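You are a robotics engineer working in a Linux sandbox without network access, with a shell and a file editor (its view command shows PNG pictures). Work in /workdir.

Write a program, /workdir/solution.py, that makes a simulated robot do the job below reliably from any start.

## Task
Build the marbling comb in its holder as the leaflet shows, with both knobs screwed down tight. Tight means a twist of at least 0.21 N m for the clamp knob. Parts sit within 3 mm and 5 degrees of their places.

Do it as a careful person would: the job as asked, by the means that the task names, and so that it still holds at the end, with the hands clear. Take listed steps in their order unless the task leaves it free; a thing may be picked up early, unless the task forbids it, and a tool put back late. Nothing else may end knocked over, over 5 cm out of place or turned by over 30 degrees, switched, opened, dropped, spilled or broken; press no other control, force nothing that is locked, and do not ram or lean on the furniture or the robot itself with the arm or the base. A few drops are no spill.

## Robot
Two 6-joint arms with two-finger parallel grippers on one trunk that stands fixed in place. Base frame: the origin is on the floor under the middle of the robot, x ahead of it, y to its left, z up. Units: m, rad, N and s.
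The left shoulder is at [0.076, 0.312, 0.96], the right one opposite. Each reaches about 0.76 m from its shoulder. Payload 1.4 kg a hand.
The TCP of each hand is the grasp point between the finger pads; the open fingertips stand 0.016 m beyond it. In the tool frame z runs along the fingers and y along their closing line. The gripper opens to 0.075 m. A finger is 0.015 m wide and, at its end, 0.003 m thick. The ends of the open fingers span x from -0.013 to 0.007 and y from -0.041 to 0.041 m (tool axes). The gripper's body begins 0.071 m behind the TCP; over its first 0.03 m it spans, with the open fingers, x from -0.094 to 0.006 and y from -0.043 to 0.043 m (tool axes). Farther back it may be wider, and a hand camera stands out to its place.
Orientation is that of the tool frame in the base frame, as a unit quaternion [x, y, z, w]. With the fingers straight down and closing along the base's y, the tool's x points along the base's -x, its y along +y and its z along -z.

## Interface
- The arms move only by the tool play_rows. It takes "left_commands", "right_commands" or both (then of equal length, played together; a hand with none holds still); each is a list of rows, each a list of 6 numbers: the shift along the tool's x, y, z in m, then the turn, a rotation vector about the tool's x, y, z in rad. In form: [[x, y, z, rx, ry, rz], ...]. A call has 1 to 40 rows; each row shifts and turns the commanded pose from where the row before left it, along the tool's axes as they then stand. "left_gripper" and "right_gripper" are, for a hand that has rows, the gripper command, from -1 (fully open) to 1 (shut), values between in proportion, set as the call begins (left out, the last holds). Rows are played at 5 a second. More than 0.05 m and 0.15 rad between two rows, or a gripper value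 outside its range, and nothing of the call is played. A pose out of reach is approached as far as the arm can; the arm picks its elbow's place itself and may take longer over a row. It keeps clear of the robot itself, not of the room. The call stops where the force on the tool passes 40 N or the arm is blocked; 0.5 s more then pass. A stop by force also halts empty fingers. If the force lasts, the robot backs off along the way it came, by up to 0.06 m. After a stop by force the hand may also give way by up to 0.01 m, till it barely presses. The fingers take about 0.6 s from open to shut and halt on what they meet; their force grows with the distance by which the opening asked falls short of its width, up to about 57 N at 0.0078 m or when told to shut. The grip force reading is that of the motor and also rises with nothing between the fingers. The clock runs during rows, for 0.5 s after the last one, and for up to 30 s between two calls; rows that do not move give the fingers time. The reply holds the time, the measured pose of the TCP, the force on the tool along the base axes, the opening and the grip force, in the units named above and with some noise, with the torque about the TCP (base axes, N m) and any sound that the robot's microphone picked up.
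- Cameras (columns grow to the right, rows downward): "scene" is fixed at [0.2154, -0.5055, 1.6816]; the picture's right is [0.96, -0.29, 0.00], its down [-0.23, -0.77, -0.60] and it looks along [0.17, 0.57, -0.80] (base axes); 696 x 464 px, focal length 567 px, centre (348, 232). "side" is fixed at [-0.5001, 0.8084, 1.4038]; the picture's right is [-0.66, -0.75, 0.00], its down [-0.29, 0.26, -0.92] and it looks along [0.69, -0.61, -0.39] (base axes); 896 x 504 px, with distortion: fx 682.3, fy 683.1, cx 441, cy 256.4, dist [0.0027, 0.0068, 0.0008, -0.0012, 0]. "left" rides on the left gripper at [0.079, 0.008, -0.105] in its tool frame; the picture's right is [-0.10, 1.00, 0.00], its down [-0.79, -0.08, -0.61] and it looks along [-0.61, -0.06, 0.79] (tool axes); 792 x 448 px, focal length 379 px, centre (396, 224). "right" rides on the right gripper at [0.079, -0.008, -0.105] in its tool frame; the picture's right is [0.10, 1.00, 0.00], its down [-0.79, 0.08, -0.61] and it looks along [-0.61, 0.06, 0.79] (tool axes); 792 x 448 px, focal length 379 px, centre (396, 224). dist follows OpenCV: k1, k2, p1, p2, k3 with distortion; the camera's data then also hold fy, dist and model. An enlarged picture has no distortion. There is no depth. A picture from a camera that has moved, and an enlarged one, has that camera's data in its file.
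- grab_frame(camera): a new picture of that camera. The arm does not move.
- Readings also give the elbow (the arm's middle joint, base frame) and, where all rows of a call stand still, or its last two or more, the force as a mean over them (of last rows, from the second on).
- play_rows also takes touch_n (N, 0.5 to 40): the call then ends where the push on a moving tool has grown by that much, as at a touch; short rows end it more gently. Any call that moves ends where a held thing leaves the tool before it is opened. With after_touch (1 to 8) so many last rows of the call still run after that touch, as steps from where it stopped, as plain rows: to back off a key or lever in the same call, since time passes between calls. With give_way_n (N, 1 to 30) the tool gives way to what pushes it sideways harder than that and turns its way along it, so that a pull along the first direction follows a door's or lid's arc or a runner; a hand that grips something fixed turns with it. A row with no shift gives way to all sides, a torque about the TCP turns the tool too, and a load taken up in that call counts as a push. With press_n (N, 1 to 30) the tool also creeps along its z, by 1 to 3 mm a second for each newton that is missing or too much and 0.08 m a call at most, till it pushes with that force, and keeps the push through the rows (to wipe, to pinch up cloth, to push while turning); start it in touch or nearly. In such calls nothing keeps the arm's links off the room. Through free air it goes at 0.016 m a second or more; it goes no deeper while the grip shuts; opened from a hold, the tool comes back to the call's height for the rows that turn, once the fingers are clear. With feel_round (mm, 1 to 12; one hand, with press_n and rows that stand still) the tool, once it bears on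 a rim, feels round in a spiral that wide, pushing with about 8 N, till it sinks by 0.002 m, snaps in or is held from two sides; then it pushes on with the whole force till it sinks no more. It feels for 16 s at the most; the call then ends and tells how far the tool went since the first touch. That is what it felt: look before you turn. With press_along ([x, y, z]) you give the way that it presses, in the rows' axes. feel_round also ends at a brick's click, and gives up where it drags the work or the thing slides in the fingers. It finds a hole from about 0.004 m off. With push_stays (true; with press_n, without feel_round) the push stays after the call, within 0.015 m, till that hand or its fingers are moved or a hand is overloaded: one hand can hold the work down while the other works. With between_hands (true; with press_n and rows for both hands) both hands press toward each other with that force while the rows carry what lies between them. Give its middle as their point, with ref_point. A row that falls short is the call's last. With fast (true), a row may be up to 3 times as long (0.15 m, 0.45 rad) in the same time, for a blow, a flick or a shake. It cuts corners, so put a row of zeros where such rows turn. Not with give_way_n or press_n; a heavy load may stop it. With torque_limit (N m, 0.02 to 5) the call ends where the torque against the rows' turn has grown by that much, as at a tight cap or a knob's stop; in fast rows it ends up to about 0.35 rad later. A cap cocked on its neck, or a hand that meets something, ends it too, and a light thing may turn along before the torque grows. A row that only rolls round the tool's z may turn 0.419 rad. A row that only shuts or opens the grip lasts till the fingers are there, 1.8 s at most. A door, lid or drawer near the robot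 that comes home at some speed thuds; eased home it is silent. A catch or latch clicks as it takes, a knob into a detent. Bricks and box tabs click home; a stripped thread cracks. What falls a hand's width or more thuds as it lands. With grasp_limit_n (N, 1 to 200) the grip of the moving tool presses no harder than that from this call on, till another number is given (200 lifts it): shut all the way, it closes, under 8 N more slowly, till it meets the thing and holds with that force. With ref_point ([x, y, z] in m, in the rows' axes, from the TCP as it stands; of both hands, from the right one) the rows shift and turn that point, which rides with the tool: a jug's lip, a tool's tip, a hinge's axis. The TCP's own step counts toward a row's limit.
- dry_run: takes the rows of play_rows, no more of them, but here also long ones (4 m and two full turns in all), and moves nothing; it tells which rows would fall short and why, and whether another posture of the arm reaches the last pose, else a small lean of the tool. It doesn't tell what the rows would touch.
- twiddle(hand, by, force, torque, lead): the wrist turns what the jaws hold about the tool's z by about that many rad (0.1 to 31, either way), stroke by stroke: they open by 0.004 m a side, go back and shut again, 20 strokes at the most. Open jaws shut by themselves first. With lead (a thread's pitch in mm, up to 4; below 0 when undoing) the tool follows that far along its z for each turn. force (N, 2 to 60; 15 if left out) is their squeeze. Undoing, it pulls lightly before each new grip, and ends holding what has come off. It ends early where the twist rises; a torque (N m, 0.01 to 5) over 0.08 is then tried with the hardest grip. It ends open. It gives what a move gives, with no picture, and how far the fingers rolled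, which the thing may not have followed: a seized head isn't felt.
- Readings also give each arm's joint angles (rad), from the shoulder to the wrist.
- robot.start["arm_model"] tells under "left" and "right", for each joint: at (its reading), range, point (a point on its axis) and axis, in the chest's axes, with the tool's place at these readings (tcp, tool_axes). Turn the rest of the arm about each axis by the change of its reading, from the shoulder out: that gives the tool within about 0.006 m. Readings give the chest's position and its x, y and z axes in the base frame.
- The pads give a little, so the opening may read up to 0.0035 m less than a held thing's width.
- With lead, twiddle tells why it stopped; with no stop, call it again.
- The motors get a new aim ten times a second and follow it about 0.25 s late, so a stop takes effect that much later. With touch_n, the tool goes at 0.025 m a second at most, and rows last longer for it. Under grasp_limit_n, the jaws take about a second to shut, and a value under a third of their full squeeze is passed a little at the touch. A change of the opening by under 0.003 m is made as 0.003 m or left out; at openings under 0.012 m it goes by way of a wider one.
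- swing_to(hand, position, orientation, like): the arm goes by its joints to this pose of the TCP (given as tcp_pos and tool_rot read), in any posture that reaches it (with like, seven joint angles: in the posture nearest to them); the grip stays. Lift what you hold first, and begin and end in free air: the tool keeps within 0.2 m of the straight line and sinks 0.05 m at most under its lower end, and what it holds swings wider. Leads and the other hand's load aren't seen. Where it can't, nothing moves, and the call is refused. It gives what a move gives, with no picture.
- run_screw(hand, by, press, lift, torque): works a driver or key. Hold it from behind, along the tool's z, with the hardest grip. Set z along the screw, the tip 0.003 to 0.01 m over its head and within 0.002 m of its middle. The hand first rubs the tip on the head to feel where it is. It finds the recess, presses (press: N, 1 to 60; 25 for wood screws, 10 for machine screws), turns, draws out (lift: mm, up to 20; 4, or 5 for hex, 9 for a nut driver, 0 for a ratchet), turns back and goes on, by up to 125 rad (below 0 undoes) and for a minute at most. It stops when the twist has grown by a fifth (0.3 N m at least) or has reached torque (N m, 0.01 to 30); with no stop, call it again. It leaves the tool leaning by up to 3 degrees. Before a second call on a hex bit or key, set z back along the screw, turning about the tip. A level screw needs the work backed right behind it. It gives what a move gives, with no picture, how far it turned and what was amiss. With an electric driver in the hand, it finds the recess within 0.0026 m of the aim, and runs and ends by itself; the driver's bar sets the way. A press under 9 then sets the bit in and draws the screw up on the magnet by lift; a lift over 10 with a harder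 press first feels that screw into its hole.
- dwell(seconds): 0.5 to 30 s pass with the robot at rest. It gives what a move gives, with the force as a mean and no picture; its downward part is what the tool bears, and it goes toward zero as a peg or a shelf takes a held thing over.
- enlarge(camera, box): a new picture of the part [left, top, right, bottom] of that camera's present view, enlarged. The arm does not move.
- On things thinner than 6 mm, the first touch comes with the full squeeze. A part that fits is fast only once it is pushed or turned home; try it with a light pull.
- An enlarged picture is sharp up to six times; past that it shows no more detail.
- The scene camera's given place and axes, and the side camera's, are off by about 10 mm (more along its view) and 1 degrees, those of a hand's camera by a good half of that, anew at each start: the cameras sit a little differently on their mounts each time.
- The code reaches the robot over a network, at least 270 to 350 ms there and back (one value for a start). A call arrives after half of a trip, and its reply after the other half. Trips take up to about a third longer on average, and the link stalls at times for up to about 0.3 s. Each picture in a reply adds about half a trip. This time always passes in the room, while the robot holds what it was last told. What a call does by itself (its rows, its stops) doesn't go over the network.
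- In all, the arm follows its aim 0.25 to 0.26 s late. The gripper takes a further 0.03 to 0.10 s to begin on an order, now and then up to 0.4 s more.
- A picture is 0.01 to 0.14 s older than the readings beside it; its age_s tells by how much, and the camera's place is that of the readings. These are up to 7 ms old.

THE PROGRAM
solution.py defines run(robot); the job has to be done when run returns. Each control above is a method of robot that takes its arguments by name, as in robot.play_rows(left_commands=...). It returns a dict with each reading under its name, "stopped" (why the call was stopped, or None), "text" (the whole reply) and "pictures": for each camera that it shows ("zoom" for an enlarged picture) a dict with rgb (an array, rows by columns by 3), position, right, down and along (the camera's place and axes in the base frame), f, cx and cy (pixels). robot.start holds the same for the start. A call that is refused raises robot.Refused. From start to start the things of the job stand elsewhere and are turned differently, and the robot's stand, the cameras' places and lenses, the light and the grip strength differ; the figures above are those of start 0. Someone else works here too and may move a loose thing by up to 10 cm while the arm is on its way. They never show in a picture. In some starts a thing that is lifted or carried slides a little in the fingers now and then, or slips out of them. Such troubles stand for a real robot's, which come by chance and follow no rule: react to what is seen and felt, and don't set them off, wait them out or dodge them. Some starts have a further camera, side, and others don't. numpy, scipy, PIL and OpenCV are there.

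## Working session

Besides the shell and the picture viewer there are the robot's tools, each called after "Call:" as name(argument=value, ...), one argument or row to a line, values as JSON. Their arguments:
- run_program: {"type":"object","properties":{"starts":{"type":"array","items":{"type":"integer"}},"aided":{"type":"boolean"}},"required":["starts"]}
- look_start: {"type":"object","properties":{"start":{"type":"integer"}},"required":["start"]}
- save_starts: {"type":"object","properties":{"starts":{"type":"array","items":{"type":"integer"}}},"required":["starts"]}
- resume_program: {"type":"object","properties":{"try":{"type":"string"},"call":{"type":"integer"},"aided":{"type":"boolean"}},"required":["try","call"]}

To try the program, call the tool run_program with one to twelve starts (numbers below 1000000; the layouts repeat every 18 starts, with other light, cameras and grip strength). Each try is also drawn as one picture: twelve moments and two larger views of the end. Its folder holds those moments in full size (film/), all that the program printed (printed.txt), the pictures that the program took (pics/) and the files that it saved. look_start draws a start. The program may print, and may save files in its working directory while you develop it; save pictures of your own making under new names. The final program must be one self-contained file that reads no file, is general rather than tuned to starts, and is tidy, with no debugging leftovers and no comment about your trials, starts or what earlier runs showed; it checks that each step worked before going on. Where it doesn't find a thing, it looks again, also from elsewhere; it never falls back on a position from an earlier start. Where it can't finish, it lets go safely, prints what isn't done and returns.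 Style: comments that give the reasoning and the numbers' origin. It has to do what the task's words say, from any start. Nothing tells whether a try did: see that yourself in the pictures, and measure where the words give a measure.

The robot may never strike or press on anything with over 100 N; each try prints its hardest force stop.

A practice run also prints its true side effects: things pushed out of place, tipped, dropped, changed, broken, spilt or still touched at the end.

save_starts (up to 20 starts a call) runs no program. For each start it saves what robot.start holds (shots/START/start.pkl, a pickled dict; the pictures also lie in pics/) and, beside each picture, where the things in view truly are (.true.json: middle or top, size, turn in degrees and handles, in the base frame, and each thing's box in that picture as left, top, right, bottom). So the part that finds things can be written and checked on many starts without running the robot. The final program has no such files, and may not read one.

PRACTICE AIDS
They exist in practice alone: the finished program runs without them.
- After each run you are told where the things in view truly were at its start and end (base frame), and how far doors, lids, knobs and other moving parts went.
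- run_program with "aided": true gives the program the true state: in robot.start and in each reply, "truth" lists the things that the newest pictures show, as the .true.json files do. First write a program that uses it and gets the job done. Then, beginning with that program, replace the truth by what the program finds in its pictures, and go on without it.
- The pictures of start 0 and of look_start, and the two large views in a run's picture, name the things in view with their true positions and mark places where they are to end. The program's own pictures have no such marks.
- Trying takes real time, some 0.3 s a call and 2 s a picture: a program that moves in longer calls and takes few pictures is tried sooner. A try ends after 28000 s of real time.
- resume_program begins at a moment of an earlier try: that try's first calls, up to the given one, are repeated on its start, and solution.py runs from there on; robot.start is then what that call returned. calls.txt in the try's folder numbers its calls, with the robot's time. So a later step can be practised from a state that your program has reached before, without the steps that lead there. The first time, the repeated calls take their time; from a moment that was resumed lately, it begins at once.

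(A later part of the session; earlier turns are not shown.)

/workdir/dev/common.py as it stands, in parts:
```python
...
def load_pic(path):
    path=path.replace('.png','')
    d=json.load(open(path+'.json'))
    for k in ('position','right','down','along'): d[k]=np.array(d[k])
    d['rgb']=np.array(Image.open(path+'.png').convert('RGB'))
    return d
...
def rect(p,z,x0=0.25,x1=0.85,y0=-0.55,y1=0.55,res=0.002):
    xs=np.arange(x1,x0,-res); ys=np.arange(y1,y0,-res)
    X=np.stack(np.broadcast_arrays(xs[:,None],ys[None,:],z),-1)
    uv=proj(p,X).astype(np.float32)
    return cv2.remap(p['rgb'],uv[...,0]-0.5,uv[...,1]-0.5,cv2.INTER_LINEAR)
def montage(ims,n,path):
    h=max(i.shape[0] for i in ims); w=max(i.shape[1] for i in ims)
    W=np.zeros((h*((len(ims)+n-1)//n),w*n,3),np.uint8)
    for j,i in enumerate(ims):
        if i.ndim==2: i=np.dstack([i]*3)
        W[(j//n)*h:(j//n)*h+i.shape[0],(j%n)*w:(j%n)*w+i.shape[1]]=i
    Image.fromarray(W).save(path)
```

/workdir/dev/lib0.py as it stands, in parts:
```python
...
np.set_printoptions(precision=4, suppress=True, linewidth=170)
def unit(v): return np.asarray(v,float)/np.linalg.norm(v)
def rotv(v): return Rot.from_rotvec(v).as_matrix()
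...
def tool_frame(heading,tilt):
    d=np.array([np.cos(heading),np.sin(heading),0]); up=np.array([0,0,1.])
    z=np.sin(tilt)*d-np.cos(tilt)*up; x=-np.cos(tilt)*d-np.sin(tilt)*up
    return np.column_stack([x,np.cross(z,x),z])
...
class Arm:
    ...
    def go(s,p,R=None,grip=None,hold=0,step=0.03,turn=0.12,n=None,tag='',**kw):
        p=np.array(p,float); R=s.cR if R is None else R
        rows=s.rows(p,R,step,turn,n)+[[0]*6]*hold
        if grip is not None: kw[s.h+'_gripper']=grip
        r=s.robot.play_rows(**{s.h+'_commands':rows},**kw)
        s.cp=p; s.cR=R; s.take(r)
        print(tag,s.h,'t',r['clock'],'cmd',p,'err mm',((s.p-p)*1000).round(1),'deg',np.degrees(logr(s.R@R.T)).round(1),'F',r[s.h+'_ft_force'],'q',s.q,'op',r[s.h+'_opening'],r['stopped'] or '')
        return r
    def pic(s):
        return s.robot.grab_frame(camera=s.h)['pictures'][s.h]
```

```bash
cd /workdir; ls runs; for d in runs/*start[0-3]; do tail -1 $d/printed.txt; done; cat $(ls -d runs/*start0 | tail -1)/printed.txt
```

```text
002_start9
003_start0
004_start0
004_start1
004_start2
004_start3
Refused: it found no way there; nothing moved
wall 153.90885162353516 1798471730.8737009
wall 150.67722940444946 1798471709.707637
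wall 145.0121874809265 1798471702.0150335
wall 147.11116456985474 1798471722.2085607
ik (array([-0.4991,  0.0936,  0.    ,  1.5848,  1.4594,  1.5778, -0.5031]), np.float64(0.4039677827746833)) [-0.499  0.093  0.     1.585  1.459  1.578 -0.503]
ik (array([ 0.3805,  0.5643,  0.    ,  1.578 ,  0.2139,  1.5708, -0.    ]), np.float64(0.40505598650343394))
 right t 4.0 cmd [ 0.56 -0.1   0.9 ] err mm [-0.3  0.1 -1.4] deg [-0.   0.1  0.2] F [-0.7, -0.6, 0.7] q [0.382 0.565 0.    1.581 0.211 1.571 0.   ] op 0.0749 
 right t 5.0 cmd [ 0.56 -0.1   0.9 ] err mm [-0.2  0.6 -1.1] deg [ 0.  -0.   0.2] F [-1.2, -0.2, -0.1] q [0.382 0.565 0.    1.581 0.209 1.571 0.   ] op 0.0749 
 right t 6.2 cmd [ 0.56 -0.1   0.9 ] err mm [-0.2  0.6 -1.1] deg [ 0.  -0.   0.2] F [-0.7, 0.4, -0.4] q [0.382 0.565 0.    1.581 0.209 1.571 0.   ] op 0.0749 
ik (array([ 0.3813,  0.5655,  0.    ,  1.581 ,  0.2091,  1.5693, -0.0014]), np.float64(0.40456924342568173)) [0.382 0.565 0.    1.581 0.209 1.571 0.   ]
ax0 1 right t 7.8 cmd [ 0.561 -0.1    0.9  ] err mm [ 0.5  0.8 -0.5] deg [ 0.1 -0.2  0.1] F [-2.6, -0.6, 0.4] q [0.38  0.571 0.    1.573 0.211 1.571 0.   ] op 0.0749 
ax0 1 right t 8.9 cmd [ 0.562 -0.1    0.9  ] err mm [0.8 0.8 0.1] deg [ 0.1 -0.1  0.1] F [-2.1, 0.0, 0.0] q [ 0.38   0.572  0.     1.566  0.215  1.571 -0.002] op 0.0749 
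ax0 1 right t 10.0 cmd [ 0.563 -0.1    0.9  ] err mm [1.4 0.5 0.8] deg [ 0.1 -0.1  0.1] F [-1.7, -0.7, 0.1] q [ 0.379  0.578  0.     1.557  0.218  1.569 -0.002] op 0.0749 
ax0 1 right t 11.1 cmd [ 0.564 -0.1    0.9  ] err mm [0.8 0.8 1.3] deg [ 0.1 -0.3  0.1] F [-1.8, 0.3, 0.8] q [ 0.379  0.578  0.     1.553  0.22   1.569 -0.002] op 0.0749 
ax0 1 right t 12.2 cmd [ 0.565 -0.1    0.9  ] err mm [ 1.3 -0.5  1.6] deg [ 0.  -0.3 -0.1] F [-1.1, 0.1, -1.0] q [ 0.375  0.581  0.     1.548  0.223  1.567 -0.002] op 0.0749 
ax0 1 right t 13.2 cmd [ 0.566 -0.1    0.9  ] err mm [ 0.6 -0.2  1.3] deg [ 0.  -0.1 -0.1] F [-2.6, 0.0, -0.3] q [ 0.375  0.583  0.     1.543  0.225  1.567 -0.003] op 0.0749 
ax0 -1 right t 14.2 cmd [ 0.565 -0.1    0.9  ] err mm [ 1.1 -0.4  1.2] deg [ 0.  -0.1 -0.1] F [2.2, 1.5, 0.2] q [ 0.375  0.581  0.     1.546  0.225  1.567 -0.003] op 0.0749 
ax0 -1 right t 15.3 cmd [ 0.564 -0.1    0.9  ] err mm [ 1.2 -0.4 -0.4] deg [-0.   0.1 -0.1] F [0.7, 0.2, -0.2] q [ 0.375  0.583  0.     1.55   0.225  1.567 -0.002] op 0.0749 
ax0 -1 right t 16.3 cmd [ 0.563 -0.1    0.9  ] err mm [ 1.1 -0.2  0.1] deg [-0.1  0.1  0. ] F [0.8, 1.0, 0.4] q [ 0.377  0.579  0.     1.553  0.225  1.567 -0.002] op 0.0749 
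ax0 -1 right t 17.5 cmd [ 0.562 -0.1    0.9  ] err mm [ 0.2 -0.2 -0.7] deg [-0.1  0.2  0. ] F [1.0, 0.4, 0.5] q [ 0.379  0.574  0.     1.562  0.223  1.569 -0.002] op 0.0749 
ax0 -1 right t 18.5 cmd [ 0.561 -0.1    0.9  ] err mm [-0.3 -0.5 -1.4] deg [-0.2  0.3  0.1] F [1.7, 0.0, 0.3] q [ 0.379  0.571  0.     1.571  0.22   1.569 -0.002] op 0.0749 
ax0 -1 right t 19.5 cmd [ 0.56 -0.1   0.9 ] err mm [-0.6 -0.7 -1.6] deg [-0.2  0.3  0.1] F [-1.5, -0.1, -0.6] q [ 0.379  0.567  0.     1.58   0.215  1.569 -0.002] op 0.0749 
ax1 1 right t 20.6 cmd [ 0.56  -0.099  0.9  ] err mm [ 0.1  0.1 -0.1] deg [ 0.  -0.   0.2] F [-0.4, -0.1, -0.1] q [ 0.382  0.567  0.     1.574  0.215  1.569 -0.002] op 0.0749 
ax1 1 right t 21.6 cmd [ 0.56  -0.098  0.9  ] err mm [ 0.2 -0.9  0. ] deg [ 0.  -0.   0.2] F [0.6, 0.2, -0.9] q [ 0.382  0.567  0.     1.574  0.215  1.569 -0.002] op 0.0749 
ax1 1 right t 22.6 cmd [ 0.56  -0.097  0.9  ] err mm [ 0.6 -0.2  0.5] deg [ 0.  -0.   0.2] F [-2.6, -0.5, -0.4] q [0.386 0.569 0.    1.569 0.215 1.571 0.   ] op 0.0749 
ax1 1 right t 23.6 cmd [ 0.56  -0.096  0.9  ] err mm [0.2 0.5 0.4] deg [ 0.  -0.   0.2] F [0.1, 0.6, 0.4] q [0.387 0.569 0.    1.569 0.215 1.573 0.002] op 0.0749 
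ax1 1 right t 24.7 cmd [ 0.56  -0.095  0.9  ] err mm [0.8 0.7 0.4] deg [ 0.1 -0.2  0.3] F [-1.1, -1.4, 0.8] q [0.391 0.572 0.    1.566 0.216 1.574 0.003] op 0.0749 
ax1 1 right t 25.8 cmd [ 0.56  -0.094  0.9  ] err mm [1.2 0.9 1.1] deg [ 0.  -0.2  0.2] F [-1.3, -1.2, -0.4] q [0.393 0.574 0.    1.559 0.22  1.576 0.005] op 0.0749 
ax1 -1 right t 26.9 cmd [ 0.56  -0.095  0.9  ] err mm [0.6 0.3 0. ] deg [0.1 0.1 0.3] F [-0.7, 0.6, 0.4] q [0.389 0.574 0.    1.564 0.218 1.574 0.005] op 0.0749 
ax1 -1 right t 27.9 cmd [ 0.56  -0.096  0.9  ] err mm [ 0.2  0.3 -1.3] deg [-0.   0.1  0.2] F [1.4, 0.7, -0.4] q [0.387 0.574 0.    1.567 0.218 1.574 0.003] op 0.0749 
ax1 -1 right t 28.9 cmd [ 0.56  -0.097  0.9  ] err mm [-0.4  0.5 -1.4] deg [0.  0.2 0.1] F [1.7, 1.3, 0.1] q [0.387 0.571 0.    1.571 0.218 1.574 0.005] op 0.0749 
ax1 -1 right t 30.1 cmd [ 0.56  -0.098  0.9  ] err mm [-0.4  0.3 -1.7] deg [ 0.1  0.2 -0. ] F [1.1, 0.4, 0.6] q [0.386 0.571 0.    1.573 0.216 1.573 0.003] op 0.0749 
ax1 -1 right t 31.1 cmd [ 0.56  -0.099  0.9  ] err mm [-0.1  0.1 -2.4] deg [-0.1  0.3 -0.1] F [0.8, 0.7, -1.1] q [0.382 0.571 0.    1.574 0.215 1.573 0.003] op 0.0749 
ax1 -1 right t 32.1 cmd [ 0.56 -0.1   0.9 ] err mm [-0.1  0.  -1.4] deg [ 0.1  0.2 -0. ] F [3.6, 1.7, 0.7] q [0.38  0.567 0.    1.578 0.215 1.571 0.002] op 0.0749 
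ax2 1 right t 33.1 cmd [ 0.56  -0.1    0.901] err mm [-0.4 -0.2 -2.1] deg [ 0.1  0.2 -0. ] F [1.2, 0.8, 0.0] q [0.38  0.565 0.    1.58  0.215 1.571 0.002] op 0.0749 
ax2 1 right t 34.3 cmd [ 0.56  -0.1    0.902] err mm [ 0.4 -0.6 -1.5] deg [ 0.1 -0.  -0. ] F [0.7, 0.9, -0.7] q [0.379 0.565 0.    1.574 0.218 1.571 0.   ] op 0.0749 
ax2 1 right t 35.3 cmd [ 0.56  -0.1    0.903] err mm [ 0.1  0.1 -0.9] deg [ 0.1 -0.1 -0.1] F [0.9, 0.3, 0.7] q [0.38  0.562 0.    1.574 0.218 1.571 0.002] op 0.0749 
ax2 1 right t 36.3 cmd [ 0.56  -0.1    0.904] err mm [ 0.1 -0.2 -1.3] deg [ 0.1 -0.  -0. ] F [-0.6, -0.2, -1.3] q [0.38  0.562 0.    1.571 0.223 1.571 0.   ] op 0.0749 
ax2 1 right t 37.4 cmd [ 0.56  -0.1    0.905] err mm [ 0.3 -0.1 -1.6] deg [ 0.1 -0.  -0. ] F [-0.2, -0.3, -1.0] q [0.38  0.562 0.    1.567 0.227 1.571 0.   ] op 0.0749 
ax2 1 right t 38.5 cmd [ 0.56  -0.1    0.906] err mm [-0.1  0.3 -1.3] deg [ 0.1 -0.  -0. ] F [1.0, 0.6, -0.2] q [0.38  0.559 0.    1.567 0.229 1.571 0.002] op 0.0749 
ax2 -1 right t 39.5 cmd [ 0.56  -0.1    0.905] err mm [-0.1  0.1 -0.5] deg [ 0.1 -0.  -0. ] F [-0.3, 0.1, 0.1] q [0.38  0.559 0.    1.567 0.23  1.571 0.002] op 0.0749 
ax2 -1 right t 40.5 cmd [ 0.56  -0.1    0.904] err mm [-0.2  0.   0.4] deg [ 0.1  0.1 -0.1] F [0.7, -0.3, 0.0] q [0.38  0.559 0.    1.567 0.23  1.571 0.002] op 0.0749 
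ax2 -1 right t 41.6 cmd [ 0.56  -0.1    0.903] err mm [-0.7 -0.5 -0.4] deg [ 0.1  0.1 -0.1] F [0.2, 1.6, 0.1] q [0.38  0.56  0.    1.573 0.225 1.571 0.   ] op 0.0749 
ax2 -1 right t 42.8 cmd [ 0.56  -0.1    0.902] err mm [-0.7 -0.5  0.6] deg [ 0.1  0.1 -0.1] F [-0.6, -1.0, -0.1] q [0.38  0.56  0.    1.573 0.225 1.571 0.   ] op 0.0749 
ax2 -1 right t 43.8 cmd [ 0.56  -0.1    0.901] err mm [-0.2 -0.2  1.2] deg [ 0.1 -0.  -0. ] F [0.5, 0.6, 0.7] q [0.38  0.56  0.    1.574 0.222 1.571 0.   ] op 0.0749 
ax2 -1 right t 44.9 cmd [ 0.56 -0.1   0.9 ] err mm [-0.3 -0.3  1.1] deg [ 0.1 -0.  -0. ] F [0.1, -0.8, 0.2] q [0.38  0.562 0.    1.578 0.218 1.571 0.   ] op 0.0749 
AX0 1 right t 46.1 cmd [ 0.58 -0.1   0.9 ] err mm [1.2 0.2 1.1] deg [ 0.2 -0.3 -0. ] F [-1.9, -0.7, 0.4] q [ 0.365  0.635  0.     1.463  0.255  1.56  -0.01 ] op 0.0749 
 right t 47.1 cmd [ 0.58 -0.1   0.9 ] err mm [1.3 0.2 1.2] deg [ 0.2 -0.3 -0. ] F [-1.5, -0.4, 0.5] q [ 0.365  0.635  0.     1.463  0.255  1.56  -0.009] op 0.0749 
AX0 -1 right t 48.4 cmd [ 0.56 -0.1   0.9 ] err mm [-0.4 -0.8 -2. ] deg [-0.2  0.3  0.1] F [1.6, 0.1, 0.1] q [ 0.379  0.567  0.     1.578  0.216  1.567 -0.003] op 0.0749 
 right t 49.4 cmd [ 0.56 -0.1   0.9 ] err mm [-0.5 -0.8 -2.2] deg [-0.2  0.3  0.2] F [2.3, 0.8, -0.7] q [ 0.379  0.567  0.     1.578  0.216  1.567 -0.003] op 0.0749 
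AX1 1 right t 50.6 cmd [ 0.56 -0.08  0.9 ] err mm [0.2 0.1 0.1] deg [ 0.1 -0.2  0.3] F [-2.0, -0.5, -0.4] q [0.419 0.592 0.    1.538 0.223 1.595 0.026] op 0.0749 
 right t 51.8 cmd [ 0.56 -0.08  0.9 ] err mm [0.4 0.5 0. ] deg [ 0.1 -0.2  0.3] F [0.0, -0.4, -1.0] q [0.421 0.593 0.    1.534 0.225 1.595 0.024] op 0.0749 
AX1 -1 right t 53.1 cmd [ 0.56 -0.1   0.9 ] err mm [-0.7 -0.3 -1.1] deg [-0.1  0.3 -0.1] F [1.8, 0.1, 0.4] q [0.38  0.565 0.    1.578 0.218 1.571 0.002] op 0.0749 
 right t 54.1 cmd [ 0.56 -0.1   0.9 ] err mm [-0.8 -0.3 -1.4] deg [-0.1  0.3 -0.1] F [0.8, -0.7, 0.0] q [0.38  0.567 0.    1.578 0.218 1.573 0.002] op 0.0749 
AX2 1 right t 55.4 cmd [ 0.56 -0.1   0.92] err mm [-0.5 -1.4 -1.9] deg [ 0.1 -0.  -0. ] F [0.3, -0.1, -0.3] q [0.379 0.541 0.    1.539 0.278 1.569 0.   ] op 0.0749 
 right t 56.5 cmd [ 0.56 -0.1   0.92] err mm [-0.2 -1.2 -1.2] deg [ 0.1 -0.  -0. ] F [-0.3, -0.1, -1.1] q [0.379 0.541 0.    1.538 0.279 1.569 0.   ] op 0.0749 
AX2 -1 right t 57.8 cmd [ 0.56 -0.1   0.9 ] err mm [-0.4 -0.9  0.5] deg [ 0.1 -0.1 -0.1] F [-0.2, -1.4, 0.6] q [0.379 0.56  0.    1.583 0.213 1.571 0.   ] op 0.0749 
 right t 58.8 cmd [ 0.56 -0.1   0.9 ] err mm [-0.5 -0.9  0.5] deg [ 0.1 -0.1 -0.1] F [-0.2, 0.6, 0.8] q [0.379 0.56  0.    1.583 0.213 1.571 0.   ] op 0.0749 
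wall 153.90885162353516 1798471730.8737009
```

```bash
cd /workdir
python3 - <<'EOF'
s=open('dev/lib0.py').read()
s=s.replace("def unit(v)","LOG=open('log.txt','w')\ndef log(*a): print(*a,file=LOG,flush=True)\ndef unit(v)").replace("        print(tag,s.h","        log(tag,s.h")
s+='''    def zoom(s,box,cam=None):
        return s.robot.enlarge(camera=cam or s.h,box=[float(b) for b in box])['pictures']['zoom']
'''
open('dev/lib0.py','w').write(s)
EOF
cat > dev/e2.py <<'EOF'
def run(robot):
    D=np.radians
    a=Arm(robot,'right'); b=Arm(robot,'left')
    a.zoom([260,140,360,220]); a.zoom([450,160,550,240])
    a.go([0.36,-0.12,1.0],tool_frame(0,0))
    b.go([0.36,0.06,1.03],tool_frame(D(-90),D(52)),grip=-1)
    b.pic(); b.zoom([296,120,496,320])
    a.go(a.cp,tool_frame(D(90),0),turn=0.14)
    b.pic(); b.zoom([296,120,496,320])
    a.go(a.cp,grip=1,hold=4)
    b.zoom([296,120,496,320]); a.pic(); a.zoom([330,140,470,240])
    b.go([0.3,0.4,1.02],tool_frame(0,0))
    a.go([0.50,-0.10,0.90],tool_frame(D(20),D(25)),grip=-1,hold=2)
    a.pic(); 
    a.go([0.53,-0.06,0.88],tool_frame(D(25),D(35)),hold=2)
    a.pic(); a.zoom([200,50,600,300])
    a.go([0.46,-0.30,0.86],tool_frame(D(40),D(45)),hold=2)
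    a.pic(); 
    a.go([0.50,-0.38,0.90],tool_frame(D(0),D(20)),hold=2)
    a.pic()
    a.go([0.35,-0.42,1.0],tool_frame(D(0),D(0)),hold=2)
    for box in ([220,150,380,290],[220,260,380,400],[280,380,440,464],[200,240,300,310],[200,320,300,440],[300,220,440,400]):
        a.zoom(box,'scene')
EOF
cat dev/lib0.py dev/e2.py > solution.py
```

```text
(no output)
```

Call:
run_program(
  starts=[14],
)

```text
start 14: the program ran to its end; ended at 37 s after 30 calls; force stops 0; side effects: none; picture: runs/005_start14/film.png
truly, at the start (base frame, m): thin pin middle [0.435, 0.224, 0.774], turned 90.0 degrees; thick pin middle [0.435, 0.184, 0.774], turned 90.0 degrees; thin pin middle [0.475, 0.224, 0.774], turned 90.0 degrees; guide peg middle [0.612, 0.162, 0.746], turned -151.0 degrees; thick pin middle [0.516, 0.225, 0.774], turned 90.0 degrees; thin pin middle [0.515, 0.184, 0.774], turned 90.0 degrees; thick pin middle [0.555, 0.224, 0.774], turned 90.0 degrees; thin pin middle [0.555, 0.184, 0.774], turned 90.0 degrees; thick pin middle [0.434, -0.325, 0.774], turned 90.0 degrees; thin pin middle [0.436, -0.364, 0.774], turned 90.0 degrees; guide peg middle [0.712, -0.12, 0.746], turned -32.0 degrees; thick pin middle [0.475, -0.366, 0.774], turned 90.0 degrees; thin pin middle [0.516, -0.324, 0.774], turned 90.0 degrees; thick pin middle [0.515, -0.366, 0.774], turned 90.0 degrees; thin pin middle [0.556, -0.325, 0.774], turned 90.0 degrees; cork strip middle [0.508, -0.07, 0.754], turned -90.0 degrees
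truly, at the end (base frame, m): thin pin middle [0.435, 0.224, 0.774], turned 90.0 degrees; thick pin middle [0.435, 0.184, 0.774], turned 90.0 degrees; thin pin middle [0.475, 0.224, 0.774], turned 90.0 degrees; guide peg middle [0.612, 0.162, 0.746], turned -151.0 degrees; thick pin middle [0.516, 0.225, 0.774], turned 90.0 degrees; thin pin middle [0.515, 0.184, 0.774], turned 90.0 degrees; thick pin middle [0.555, 0.224, 0.774], turned 90.0 degrees; thin pin middle [0.555, 0.184, 0.774], turned 90.0 degrees; thick pin middle [0.434, -0.325, 0.774], turned 90.0 degrees; thin pin middle [0.436, -0.364, 0.774], turned 90.0 degrees; guide peg middle [0.712, -0.12, 0.746], turned -32.0 degrees; thick pin middle [0.475, -0.366, 0.774], turned 90.0 degrees; thin pin middle [0.516, -0.324, 0.774], turned 90.0 degrees; thick pin middle [0.515, -0.366, 0.774], turned 90.0 degrees; thin pin middle [0.556, -0.325, 0.774], turned 90.0 degrees; cork strip middle [0.508, -0.07, 0.754], turned -90.0 degrees
```

```bash
cd /workdir; d=$(ls -d runs/*start14 | tail -1); cat $d/log.txt; ls $d/pics | grep png | tr '\n' ' '; cd dev; python3 -c "
from common import *
fs=sorted(glob.glob('../$d/pics/*.png'))[4:]
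montage([load_pic(f)['rgb'] for f in fs[:9]],3,'../v/a.png')
montage([load_pic(f)['rgb'] for f in fs[9:]],3,'../v/b.png')
"
```

```text
 right t 2.5 cmd [ 0.36 -0.12  1.  ] err mm [-1.2  0.1 -0.3] deg [ 0.1  0.  -0.1] F [-2.2, -1.1, -1.4] q [0.483 0.466 0.    1.169 1.506 1.569 0.485] op 0.075 
 left t 6.3 cmd [0.36 0.06 1.03] err mm [-1.1  0.9 -0.3] deg [0.2 0.2 0.3] F [-0.1, 0.5, -1.1] q [ 0.428  0.082  0.     1.691  0.883  0.777 -0.93 ] op 0.075 
 right t 10.4 cmd [ 0.36 -0.12  1.  ] err mm [0.1 0.3 0.3] deg [-0.2  0.3 -0.4] F [2.3, 1.0, 1.0] q [ 0.641  0.419  0.     1.236  1.492  1.571 -0.922] op 0.075 
 right t 13.5 cmd [ 0.36 -0.12  1.  ] err mm [ 0.3 -0.3  0.9] deg [-0.2  0.  -0.2] F [-0.5, -0.5, -0.2] q [ 0.642  0.412  0.     1.243  1.489  1.574 -0.925] op 0.0 
 left t 18.7 cmd [0.3  0.4  1.02] err mm [-1.3  1.9  2.4] deg [ 0.  -0.1 -0.1] F [-1.3, -0.8, -0.7] q [-0.346  0.119  0.     1.531  1.491  1.571 -0.347] op 0.075 
 right t 22.1 cmd [ 0.5 -0.1  0.9] err mm [-1.1 -0.8  1.6] deg [0.2 0.3 0.3] F [-1.0, -0.3, -0.3] q [0.429 0.613 0.    1.349 0.749 1.599 0.07 ] op 0.075 
 right t 24.1 cmd [ 0.53 -0.06  0.88] err mm [-0.8 -1.3  0.7] deg [ 0.1  0.  -0.5] F [0.3, -0.2, 0.8] q [0.475 0.656 0.    1.422 0.45  1.595 0.038] op 0.075 
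 right t 28.1 cmd [ 0.46 -0.3   0.86] err mm [ 0.5 -1.3  0.9] deg [-0.1 -0.  -0.4] F [2.1, 0.2, 0.2] q [-0.166  0.269  0.     2.147  0.145  1.009 -0.684] op 0.075 
 right t 31.1 cmd [ 0.5  -0.38  0.9 ] err mm [-0.9 -0.2  1.5] deg [-0.  -0.   0.2] F [-1.9, 0.6, 0.2] q [-0.188  0.548  0.     1.436  0.815  1.504 -0.18 ] op 0.075 
 right t 34.2 cmd [ 0.35 -0.42  1.  ] err mm [-1.1  1.  -1.5] deg [ 0.1 -0.1 -0.5] F [0.1, 0.2, -0.9] q [-0.344  0.319  0.     1.381  1.442  1.569 -0.337] op 0.075 
000_left.png 000_right.png 000_scene.png 000_side.png 001_zoom.png 002_zoom.png 006_left.png 007_zoom.png 009_left.png 010_zoom.png 013_zoom.png 014_right.png 015_zoom.png 019_right.png 022_right.png 023_zoom.png 025_right.png 028_right.png 030_zoom.png 031_zoom.png 032_zoom.png 033_zoom.png 034_zoom.png 036_zoom.png 
```

View /workdir/v/a.png

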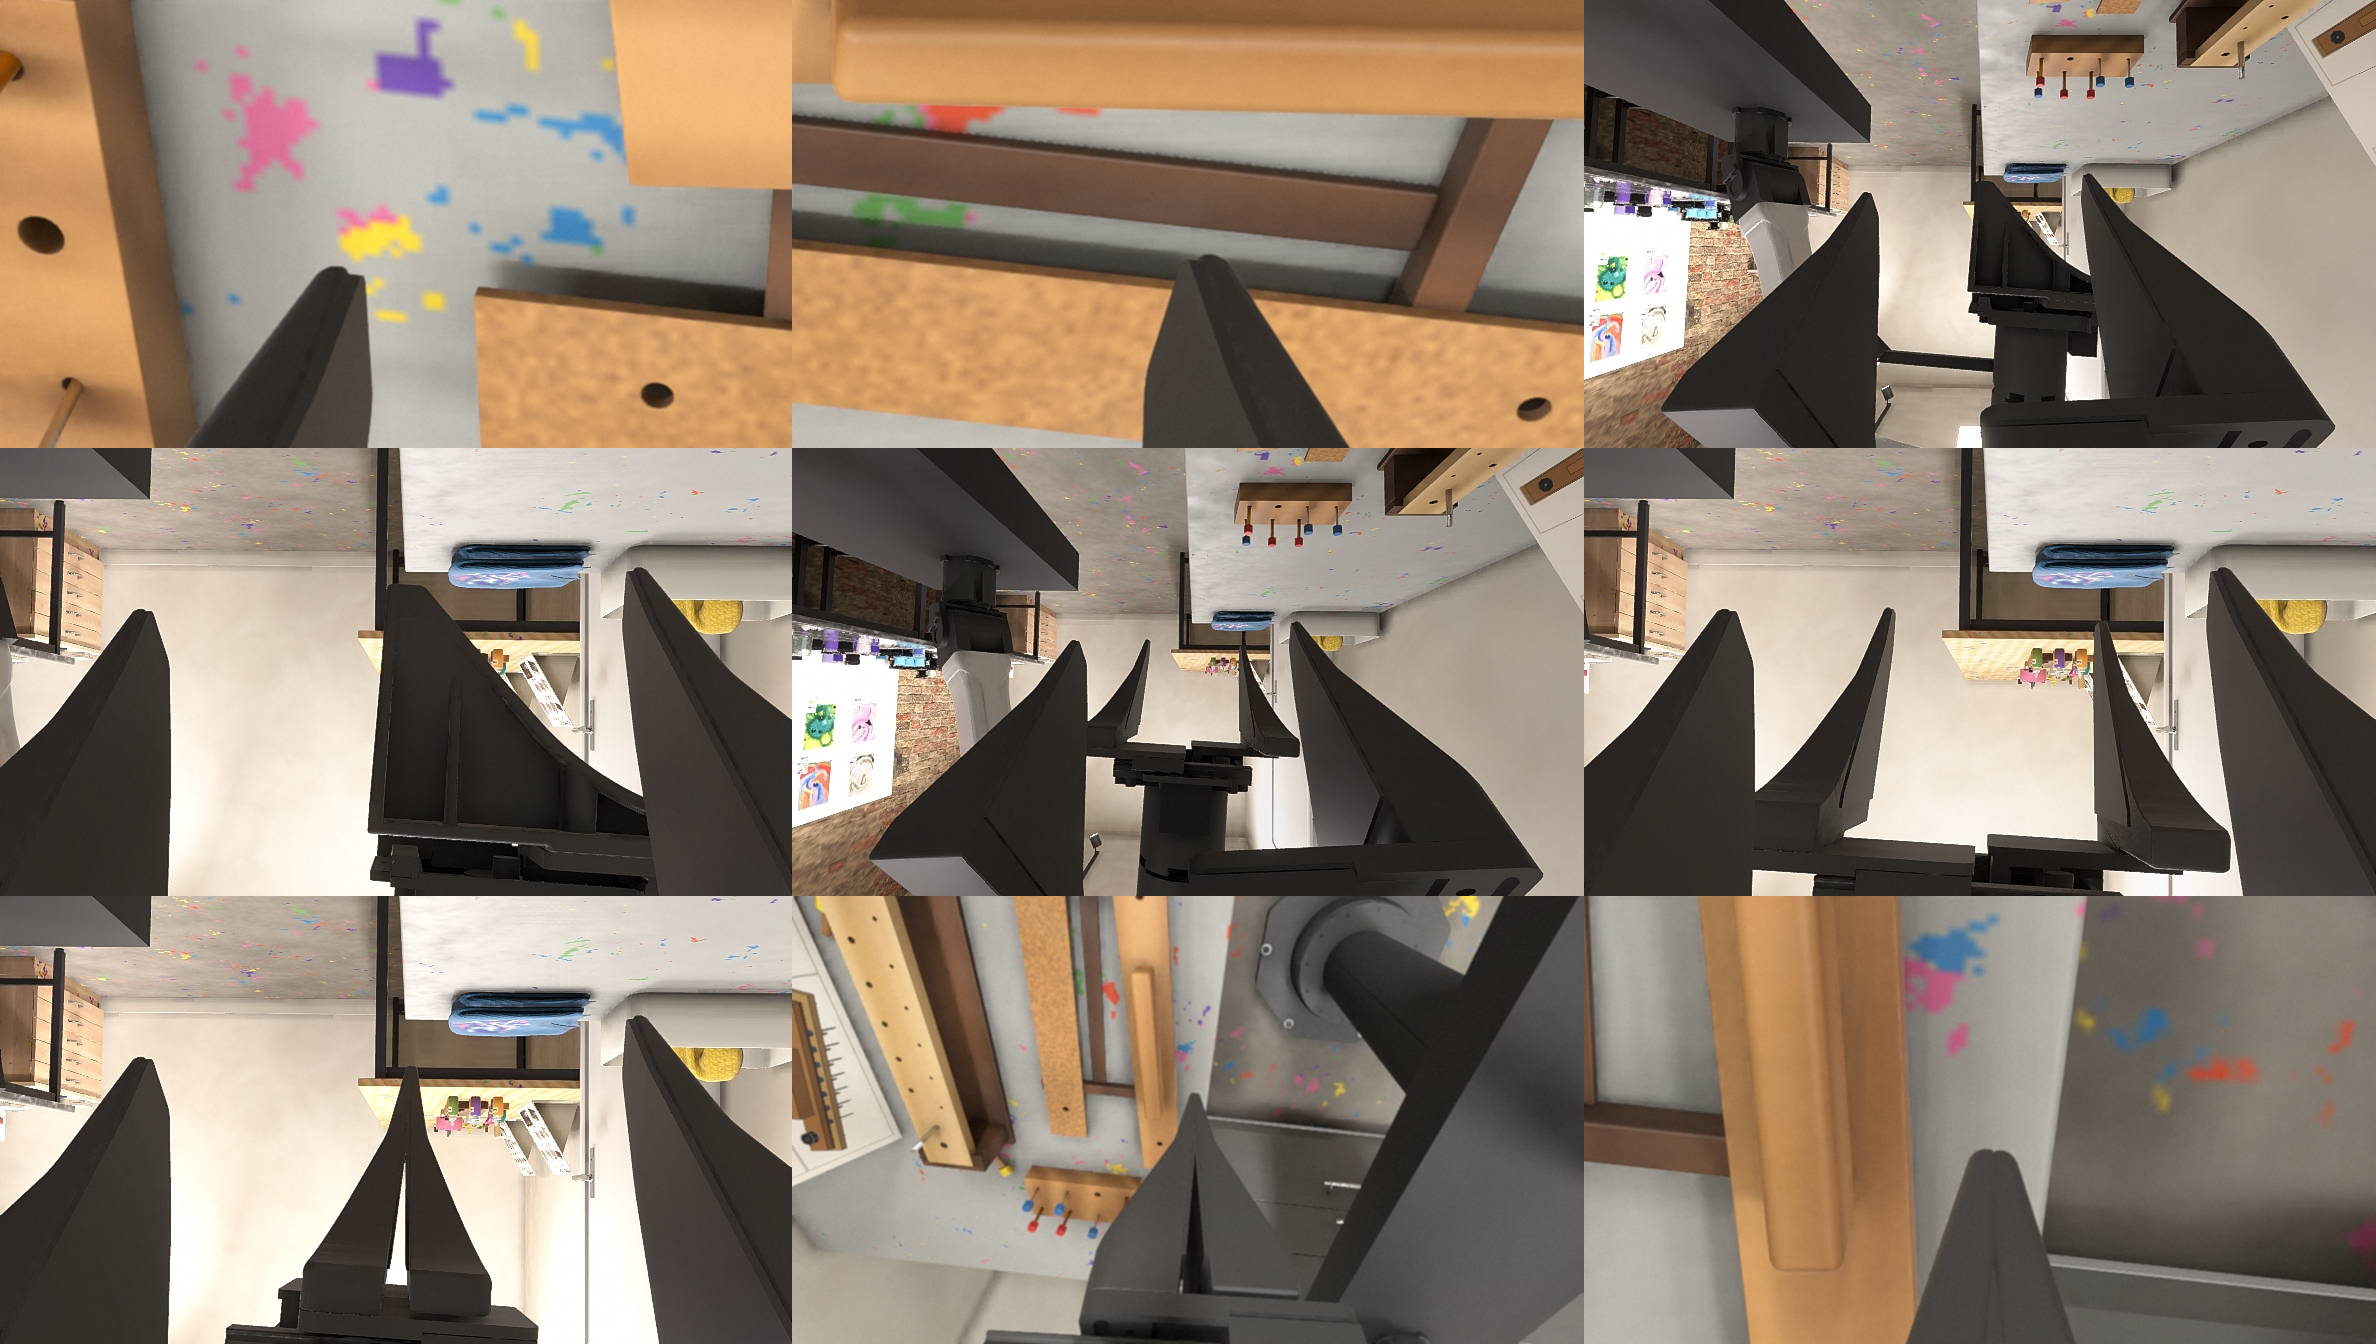

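View /workdir/v/b.png

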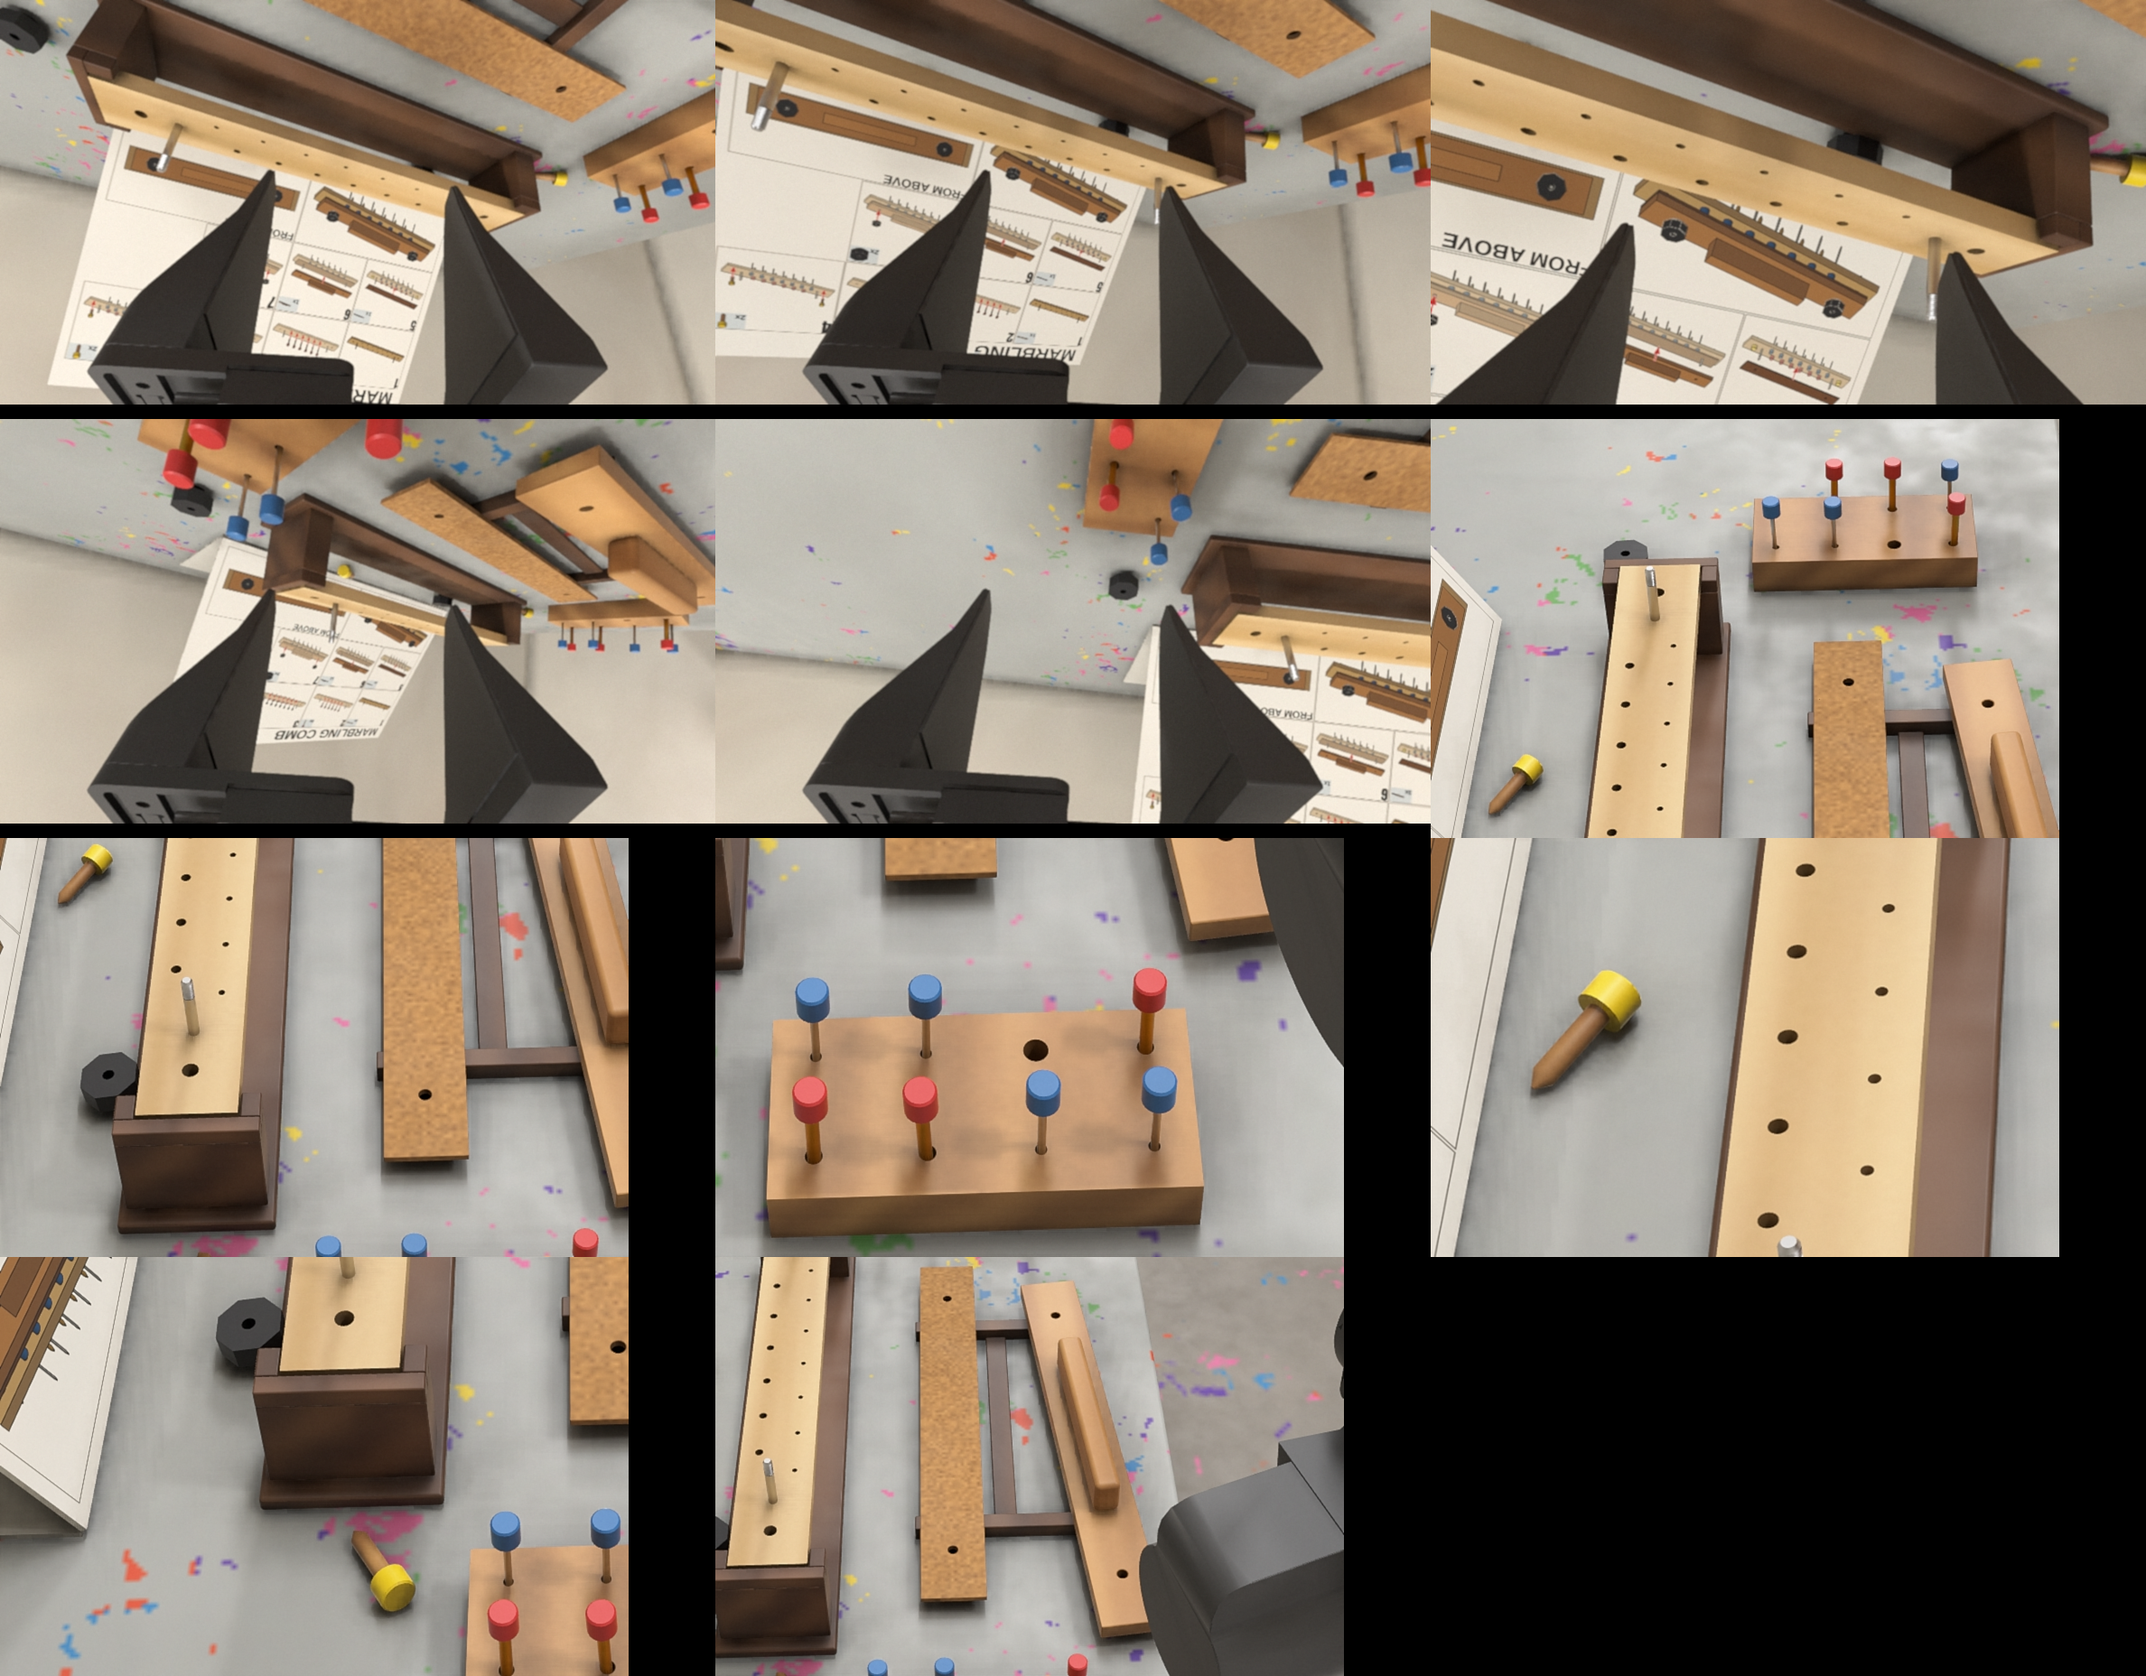

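```bash
cd /workdir/dev; cat > t2.py <<'EOF'
from common import *
from scipy.optimize import least_squares
d='../runs/005_start14/pics/'
P=[load_pic(d+n) for n in ('030_zoom','031_zoom','032_zoom','033_zoom','034_zoom','036_zoom')]
def back(p,uv,z):
    uv=np.asarray(uv,float); r=p['along']+np.multiply.outer((uv[...,0]-p['cx'])/p['f'],p['right'])+np.multiply.outer((uv[...,1]-p['cy'])/p['f'],p['down'])
    return p['position']+r*((z-p['position'][2])/r[...,2])[...,None]
s=696/640
# control points read off the montage: (pic, u, v, X)
ctl=[(0,1866-1456,471-427,[.475,-.366,.805]),(0,1926-1456,470-427,[.515,-.366,.805])]
def blobs(p,lo=70):
    g=p['rgb'].astype(np.float32)[...,0]
    bg=cv2.medianBlur(p['rgb'][...,0],61).astype(np.float32)
    m=((g<0.55*bg)&(bg>140)).astype(np.uint8)
    n,l,st,c=cv2.connectedComponentsWithStats(m)
    return [(c[i]+0.5,st[i,2],st[i,3],st[i,4]) for i in range(1,n) if 8<st[i,4]<900 and st[i,4]>0.6*st[i,2]*st[i,3]]
for k,z in ((5,0.756),(0,0.82),(1,0.82),(3,0.82),(4,0.82),(2,0.763)):
    p=P[k]; print('pic',k,z)
    for c,w,h,a in blobs(p):
        X=back(p,c,z); dist=(X-p['position'])@p['along']; r=X-p['position']; cs=abs(r[2])/np.linalg.norm(r)
        print('  ',c.round(1),X[:2],'dia',round(2*np.sqrt(a/np.pi/cs*(dist/np.linalg.norm(r)))*dist/p['f']*1000,2))
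ims=[]
def rect2(p,z,x0,x1,y0,y1,res): return rect(p,z,x0,x1,y0,y1,res)
a=rect2(P[5],0.756,0.37,0.55,-0.27,0.13,0.0004)
b=np.maximum(rect2(P[0],0.82,0.56,0.68,-0.27,0.13,0.0004),rect2(P[1],0.82,0.56,0.68,-0.27,0.13,0.0004))
Image.fromarray(np.vstack([b,a])).save('../v/a.png')
EOF
python3 t2.py
```

```text
pic 5 0.756
   [136.2  16.6] [ 0.6089 -0.2091] dia 26.99
   [68.5 32. ] [ 0.658  -0.1928] dia 4.99
   [256.7  46.1] [ 0.5192 -0.1748] dia 6.59
   [376.8  64.8] [ 0.4327 -0.1531] dia 6.97
   [64.6 65.5] [ 0.6578 -0.1566] dia 5.21
   [300.9  88.1] [ 0.488  -0.1298] dia 18.04
   [224.5  91.2] [ 0.5423 -0.1278] dia 8.7
   [ 61.  100.5] [ 0.6573 -0.1205] dia 5.38
   [ 97.6 117.6] [ 0.6304 -0.1029] dia 2.96
   [694.2 144.7] [ 0.22   -0.0687] dia 8.11
   [ 57.2 137.3] [ 0.6568 -0.0842] dia 5.11
   [ 94.5 155.5] [ 0.63   -0.0663] dia 2.99
   [ 53.1 175.8] [ 0.6564 -0.048 ] dia 5.31
   [ 91.3 194.7] [ 0.6296 -0.0303] dia 3.14
   [305.5 208. ] [ 0.4877 -0.0158] dia 3.22
   [ 48.6 216.2] [ 0.6561 -0.0118] dia 5.4
   [306.5 227. ] [0.4874 0.0008] dia 2.93
   [460.5 232.1] [0.3876 0.007 ] dia 6.73
   [ 87.7 236.3] [0.6293 0.006 ] dia 3.02
   [307.5 244.5] [0.4872 0.0157] dia 3.0
   [308.5 266.5] [0.487 0.034] dia 2.45
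   [225.5 281. ] [0.5397 0.0449] dia 2.79
   [224.  310.1] [0.5404 0.0679] dia 9.2
   [ 60.8 303.3] [0.642  0.0607] dia 8.62
   [309.5 306.6] [0.4873 0.0662] dia 13.81
   [263.2 324.4] [0.5161 0.0795] dia 6.77
   [ 68.9 341.8] [0.6345 0.0905] dia 3.5
   [450.9 351.1] [0.4025 0.1019] dia 7.2
pic 0 0.82
   [267.7  42.4] [ 0.6351 -0.3291] dia 2.81
   [513.5  76. ] [ 0.488  -0.2925] dia 3.65
   [377.4 102.2] [ 0.5675 -0.2685] dia 14.52
   [445.3 102.7] [ 0.5281 -0.2673] dia 14.37
   [513.2 139.3] [ 0.4894 -0.2323] dia 8.39
   [594.9 155.8] [ 0.4438 -0.2164] dia 3.01
   [243.  181.6] [ 0.6401 -0.1972] dia 4.58
   [254.4 192. ] [ 0.6332 -0.1881] dia 5.67
   [247.7 221.7] [ 0.6351 -0.1629] dia 4.23
   [330.5 245.5] [ 0.5893 -0.1423] dia 2.24
   [269.  251.4] [ 0.6219 -0.1382] dia 2.88
   [220.6 273.1] [ 0.6464 -0.1212] dia 4.89
   [462.9 291.4] [ 0.5185 -0.1045] dia 6.35
   [265.3 293.2] [ 0.6217 -0.105 ] dia 2.96
   [617.2 315.4] [ 0.4388 -0.0845] dia 6.62
   [215.9 316.1] [ 0.6461 -0.0879] dia 4.94
   [261.9 337.2] [ 0.6212 -0.0716] dia 3.03
   [514. 345.] [ 0.4926 -0.0634] dia 13.52
   [211.1 361.4] [ 0.6457 -0.0544] dia 5.05
   [257.9 383.3] [ 0.621  -0.0383] dia 3.07
   [ 92.8 389.2] [ 0.7028 -0.0357] dia 2.83
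   [422.9 435. ] [ 0.5383 -0.0011] dia 6.77
   [206.  408.4] [ 0.6454 -0.0212] dia 5.05
   [254.1 431.7] [ 0.6205 -0.0048] dia 2.96
   [200.7 458. ] [0.645  0.0122] dia 5.11
pic 1 0.82
   [422.7  14.8] [ 0.5388 -0.0394] dia 4.46
   [258.   18.8] [ 0.6209 -0.0382] dia 3.0
   [422.7  44.6] [ 0.5385 -0.0186] dia 3.15
   [206.   43.9] [ 0.6453 -0.0212] dia 5.01
   [423.  147.2] [0.5377 0.0487] dia 11.57
   [254.  67.] [ 0.6206 -0.0049] dia 2.89
   [200.7  93.4] [0.645  0.0122] dia 5.08
   [250.  117.8] [0.6201 0.0285] dia 2.99
   [525.5 135. ] [0.4894 0.0419] dia 2.46
   [195.1 145.5] [0.6446 0.0456] dia 5.11
   [526.5 155. ] [0.4893 0.0545] dia 2.43
   [245.5 171.2] [0.6198 0.0619] dia 3.06
   [212.2 216.8] [0.633  0.0889] dia 2.79
   [529.7 221.6] [0.4889 0.0945] dia 2.09
   [210.9 257.1] [0.6316 0.1122] dia 8.05
   [526.3 263. ] [0.491  0.1181] dia 11.12
   [470.9 284.3] [0.5157 0.1295] dia 6.36
pic 3 0.82
   [415.2  35.8] [ 0.646  -0.0878] dia 5.34
   [507.  78.] [ 0.6213 -0.0716] dia 3.36
   [405.5 126. ] [ 0.6457 -0.0545] dia 5.27
   [344.8 169. ] [ 0.6595 -0.0393] dia 1.11
   [499.4 170.2] [ 0.6209 -0.0382] dia 3.42
   [181.1 186. ] [ 0.6997 -0.0341] dia 1.82
   [223.6 204.7] [ 0.6883 -0.0274] dia 3.44
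   [395.4 220.5] [ 0.6453 -0.0211] dia 5.32
   [491.6 266.8] [ 0.6205 -0.0049] dia 3.33
   [384.8 319.4] [0.645  0.0122] dia 5.37
   [483.3 368.2] [0.6202 0.0285] dia 3.37
   [373.8 423.5] [0.6446 0.0456] dia 5.35
pic 4 0.82
   [381.4  68. ] [0.6315 0.1122] dia 8.09
   [684.5  99.9] [0.5158 0.1296] dia 6.48
   [639.  193.1] [0.5327 0.1718] dia 7.98
   [671.1 356.8] [0.5211 0.2401] dia 3.75
   [102.9 400.3] [0.7138 0.2533] dia 2.07
pic 2 0.763
   [185.8   8.6] [0.5384 0.1105] dia 2.87
   [565.3   1.5] [0.4037 0.11  ] dia 2.85
   [193.   54.5] [0.5357 0.1302] dia 6.12
   [354.8 235.2] [0.4817 0.2032] dia 9.04
   [ 54.8 407.6] [0.5778 0.263 ] dia 2.47
```

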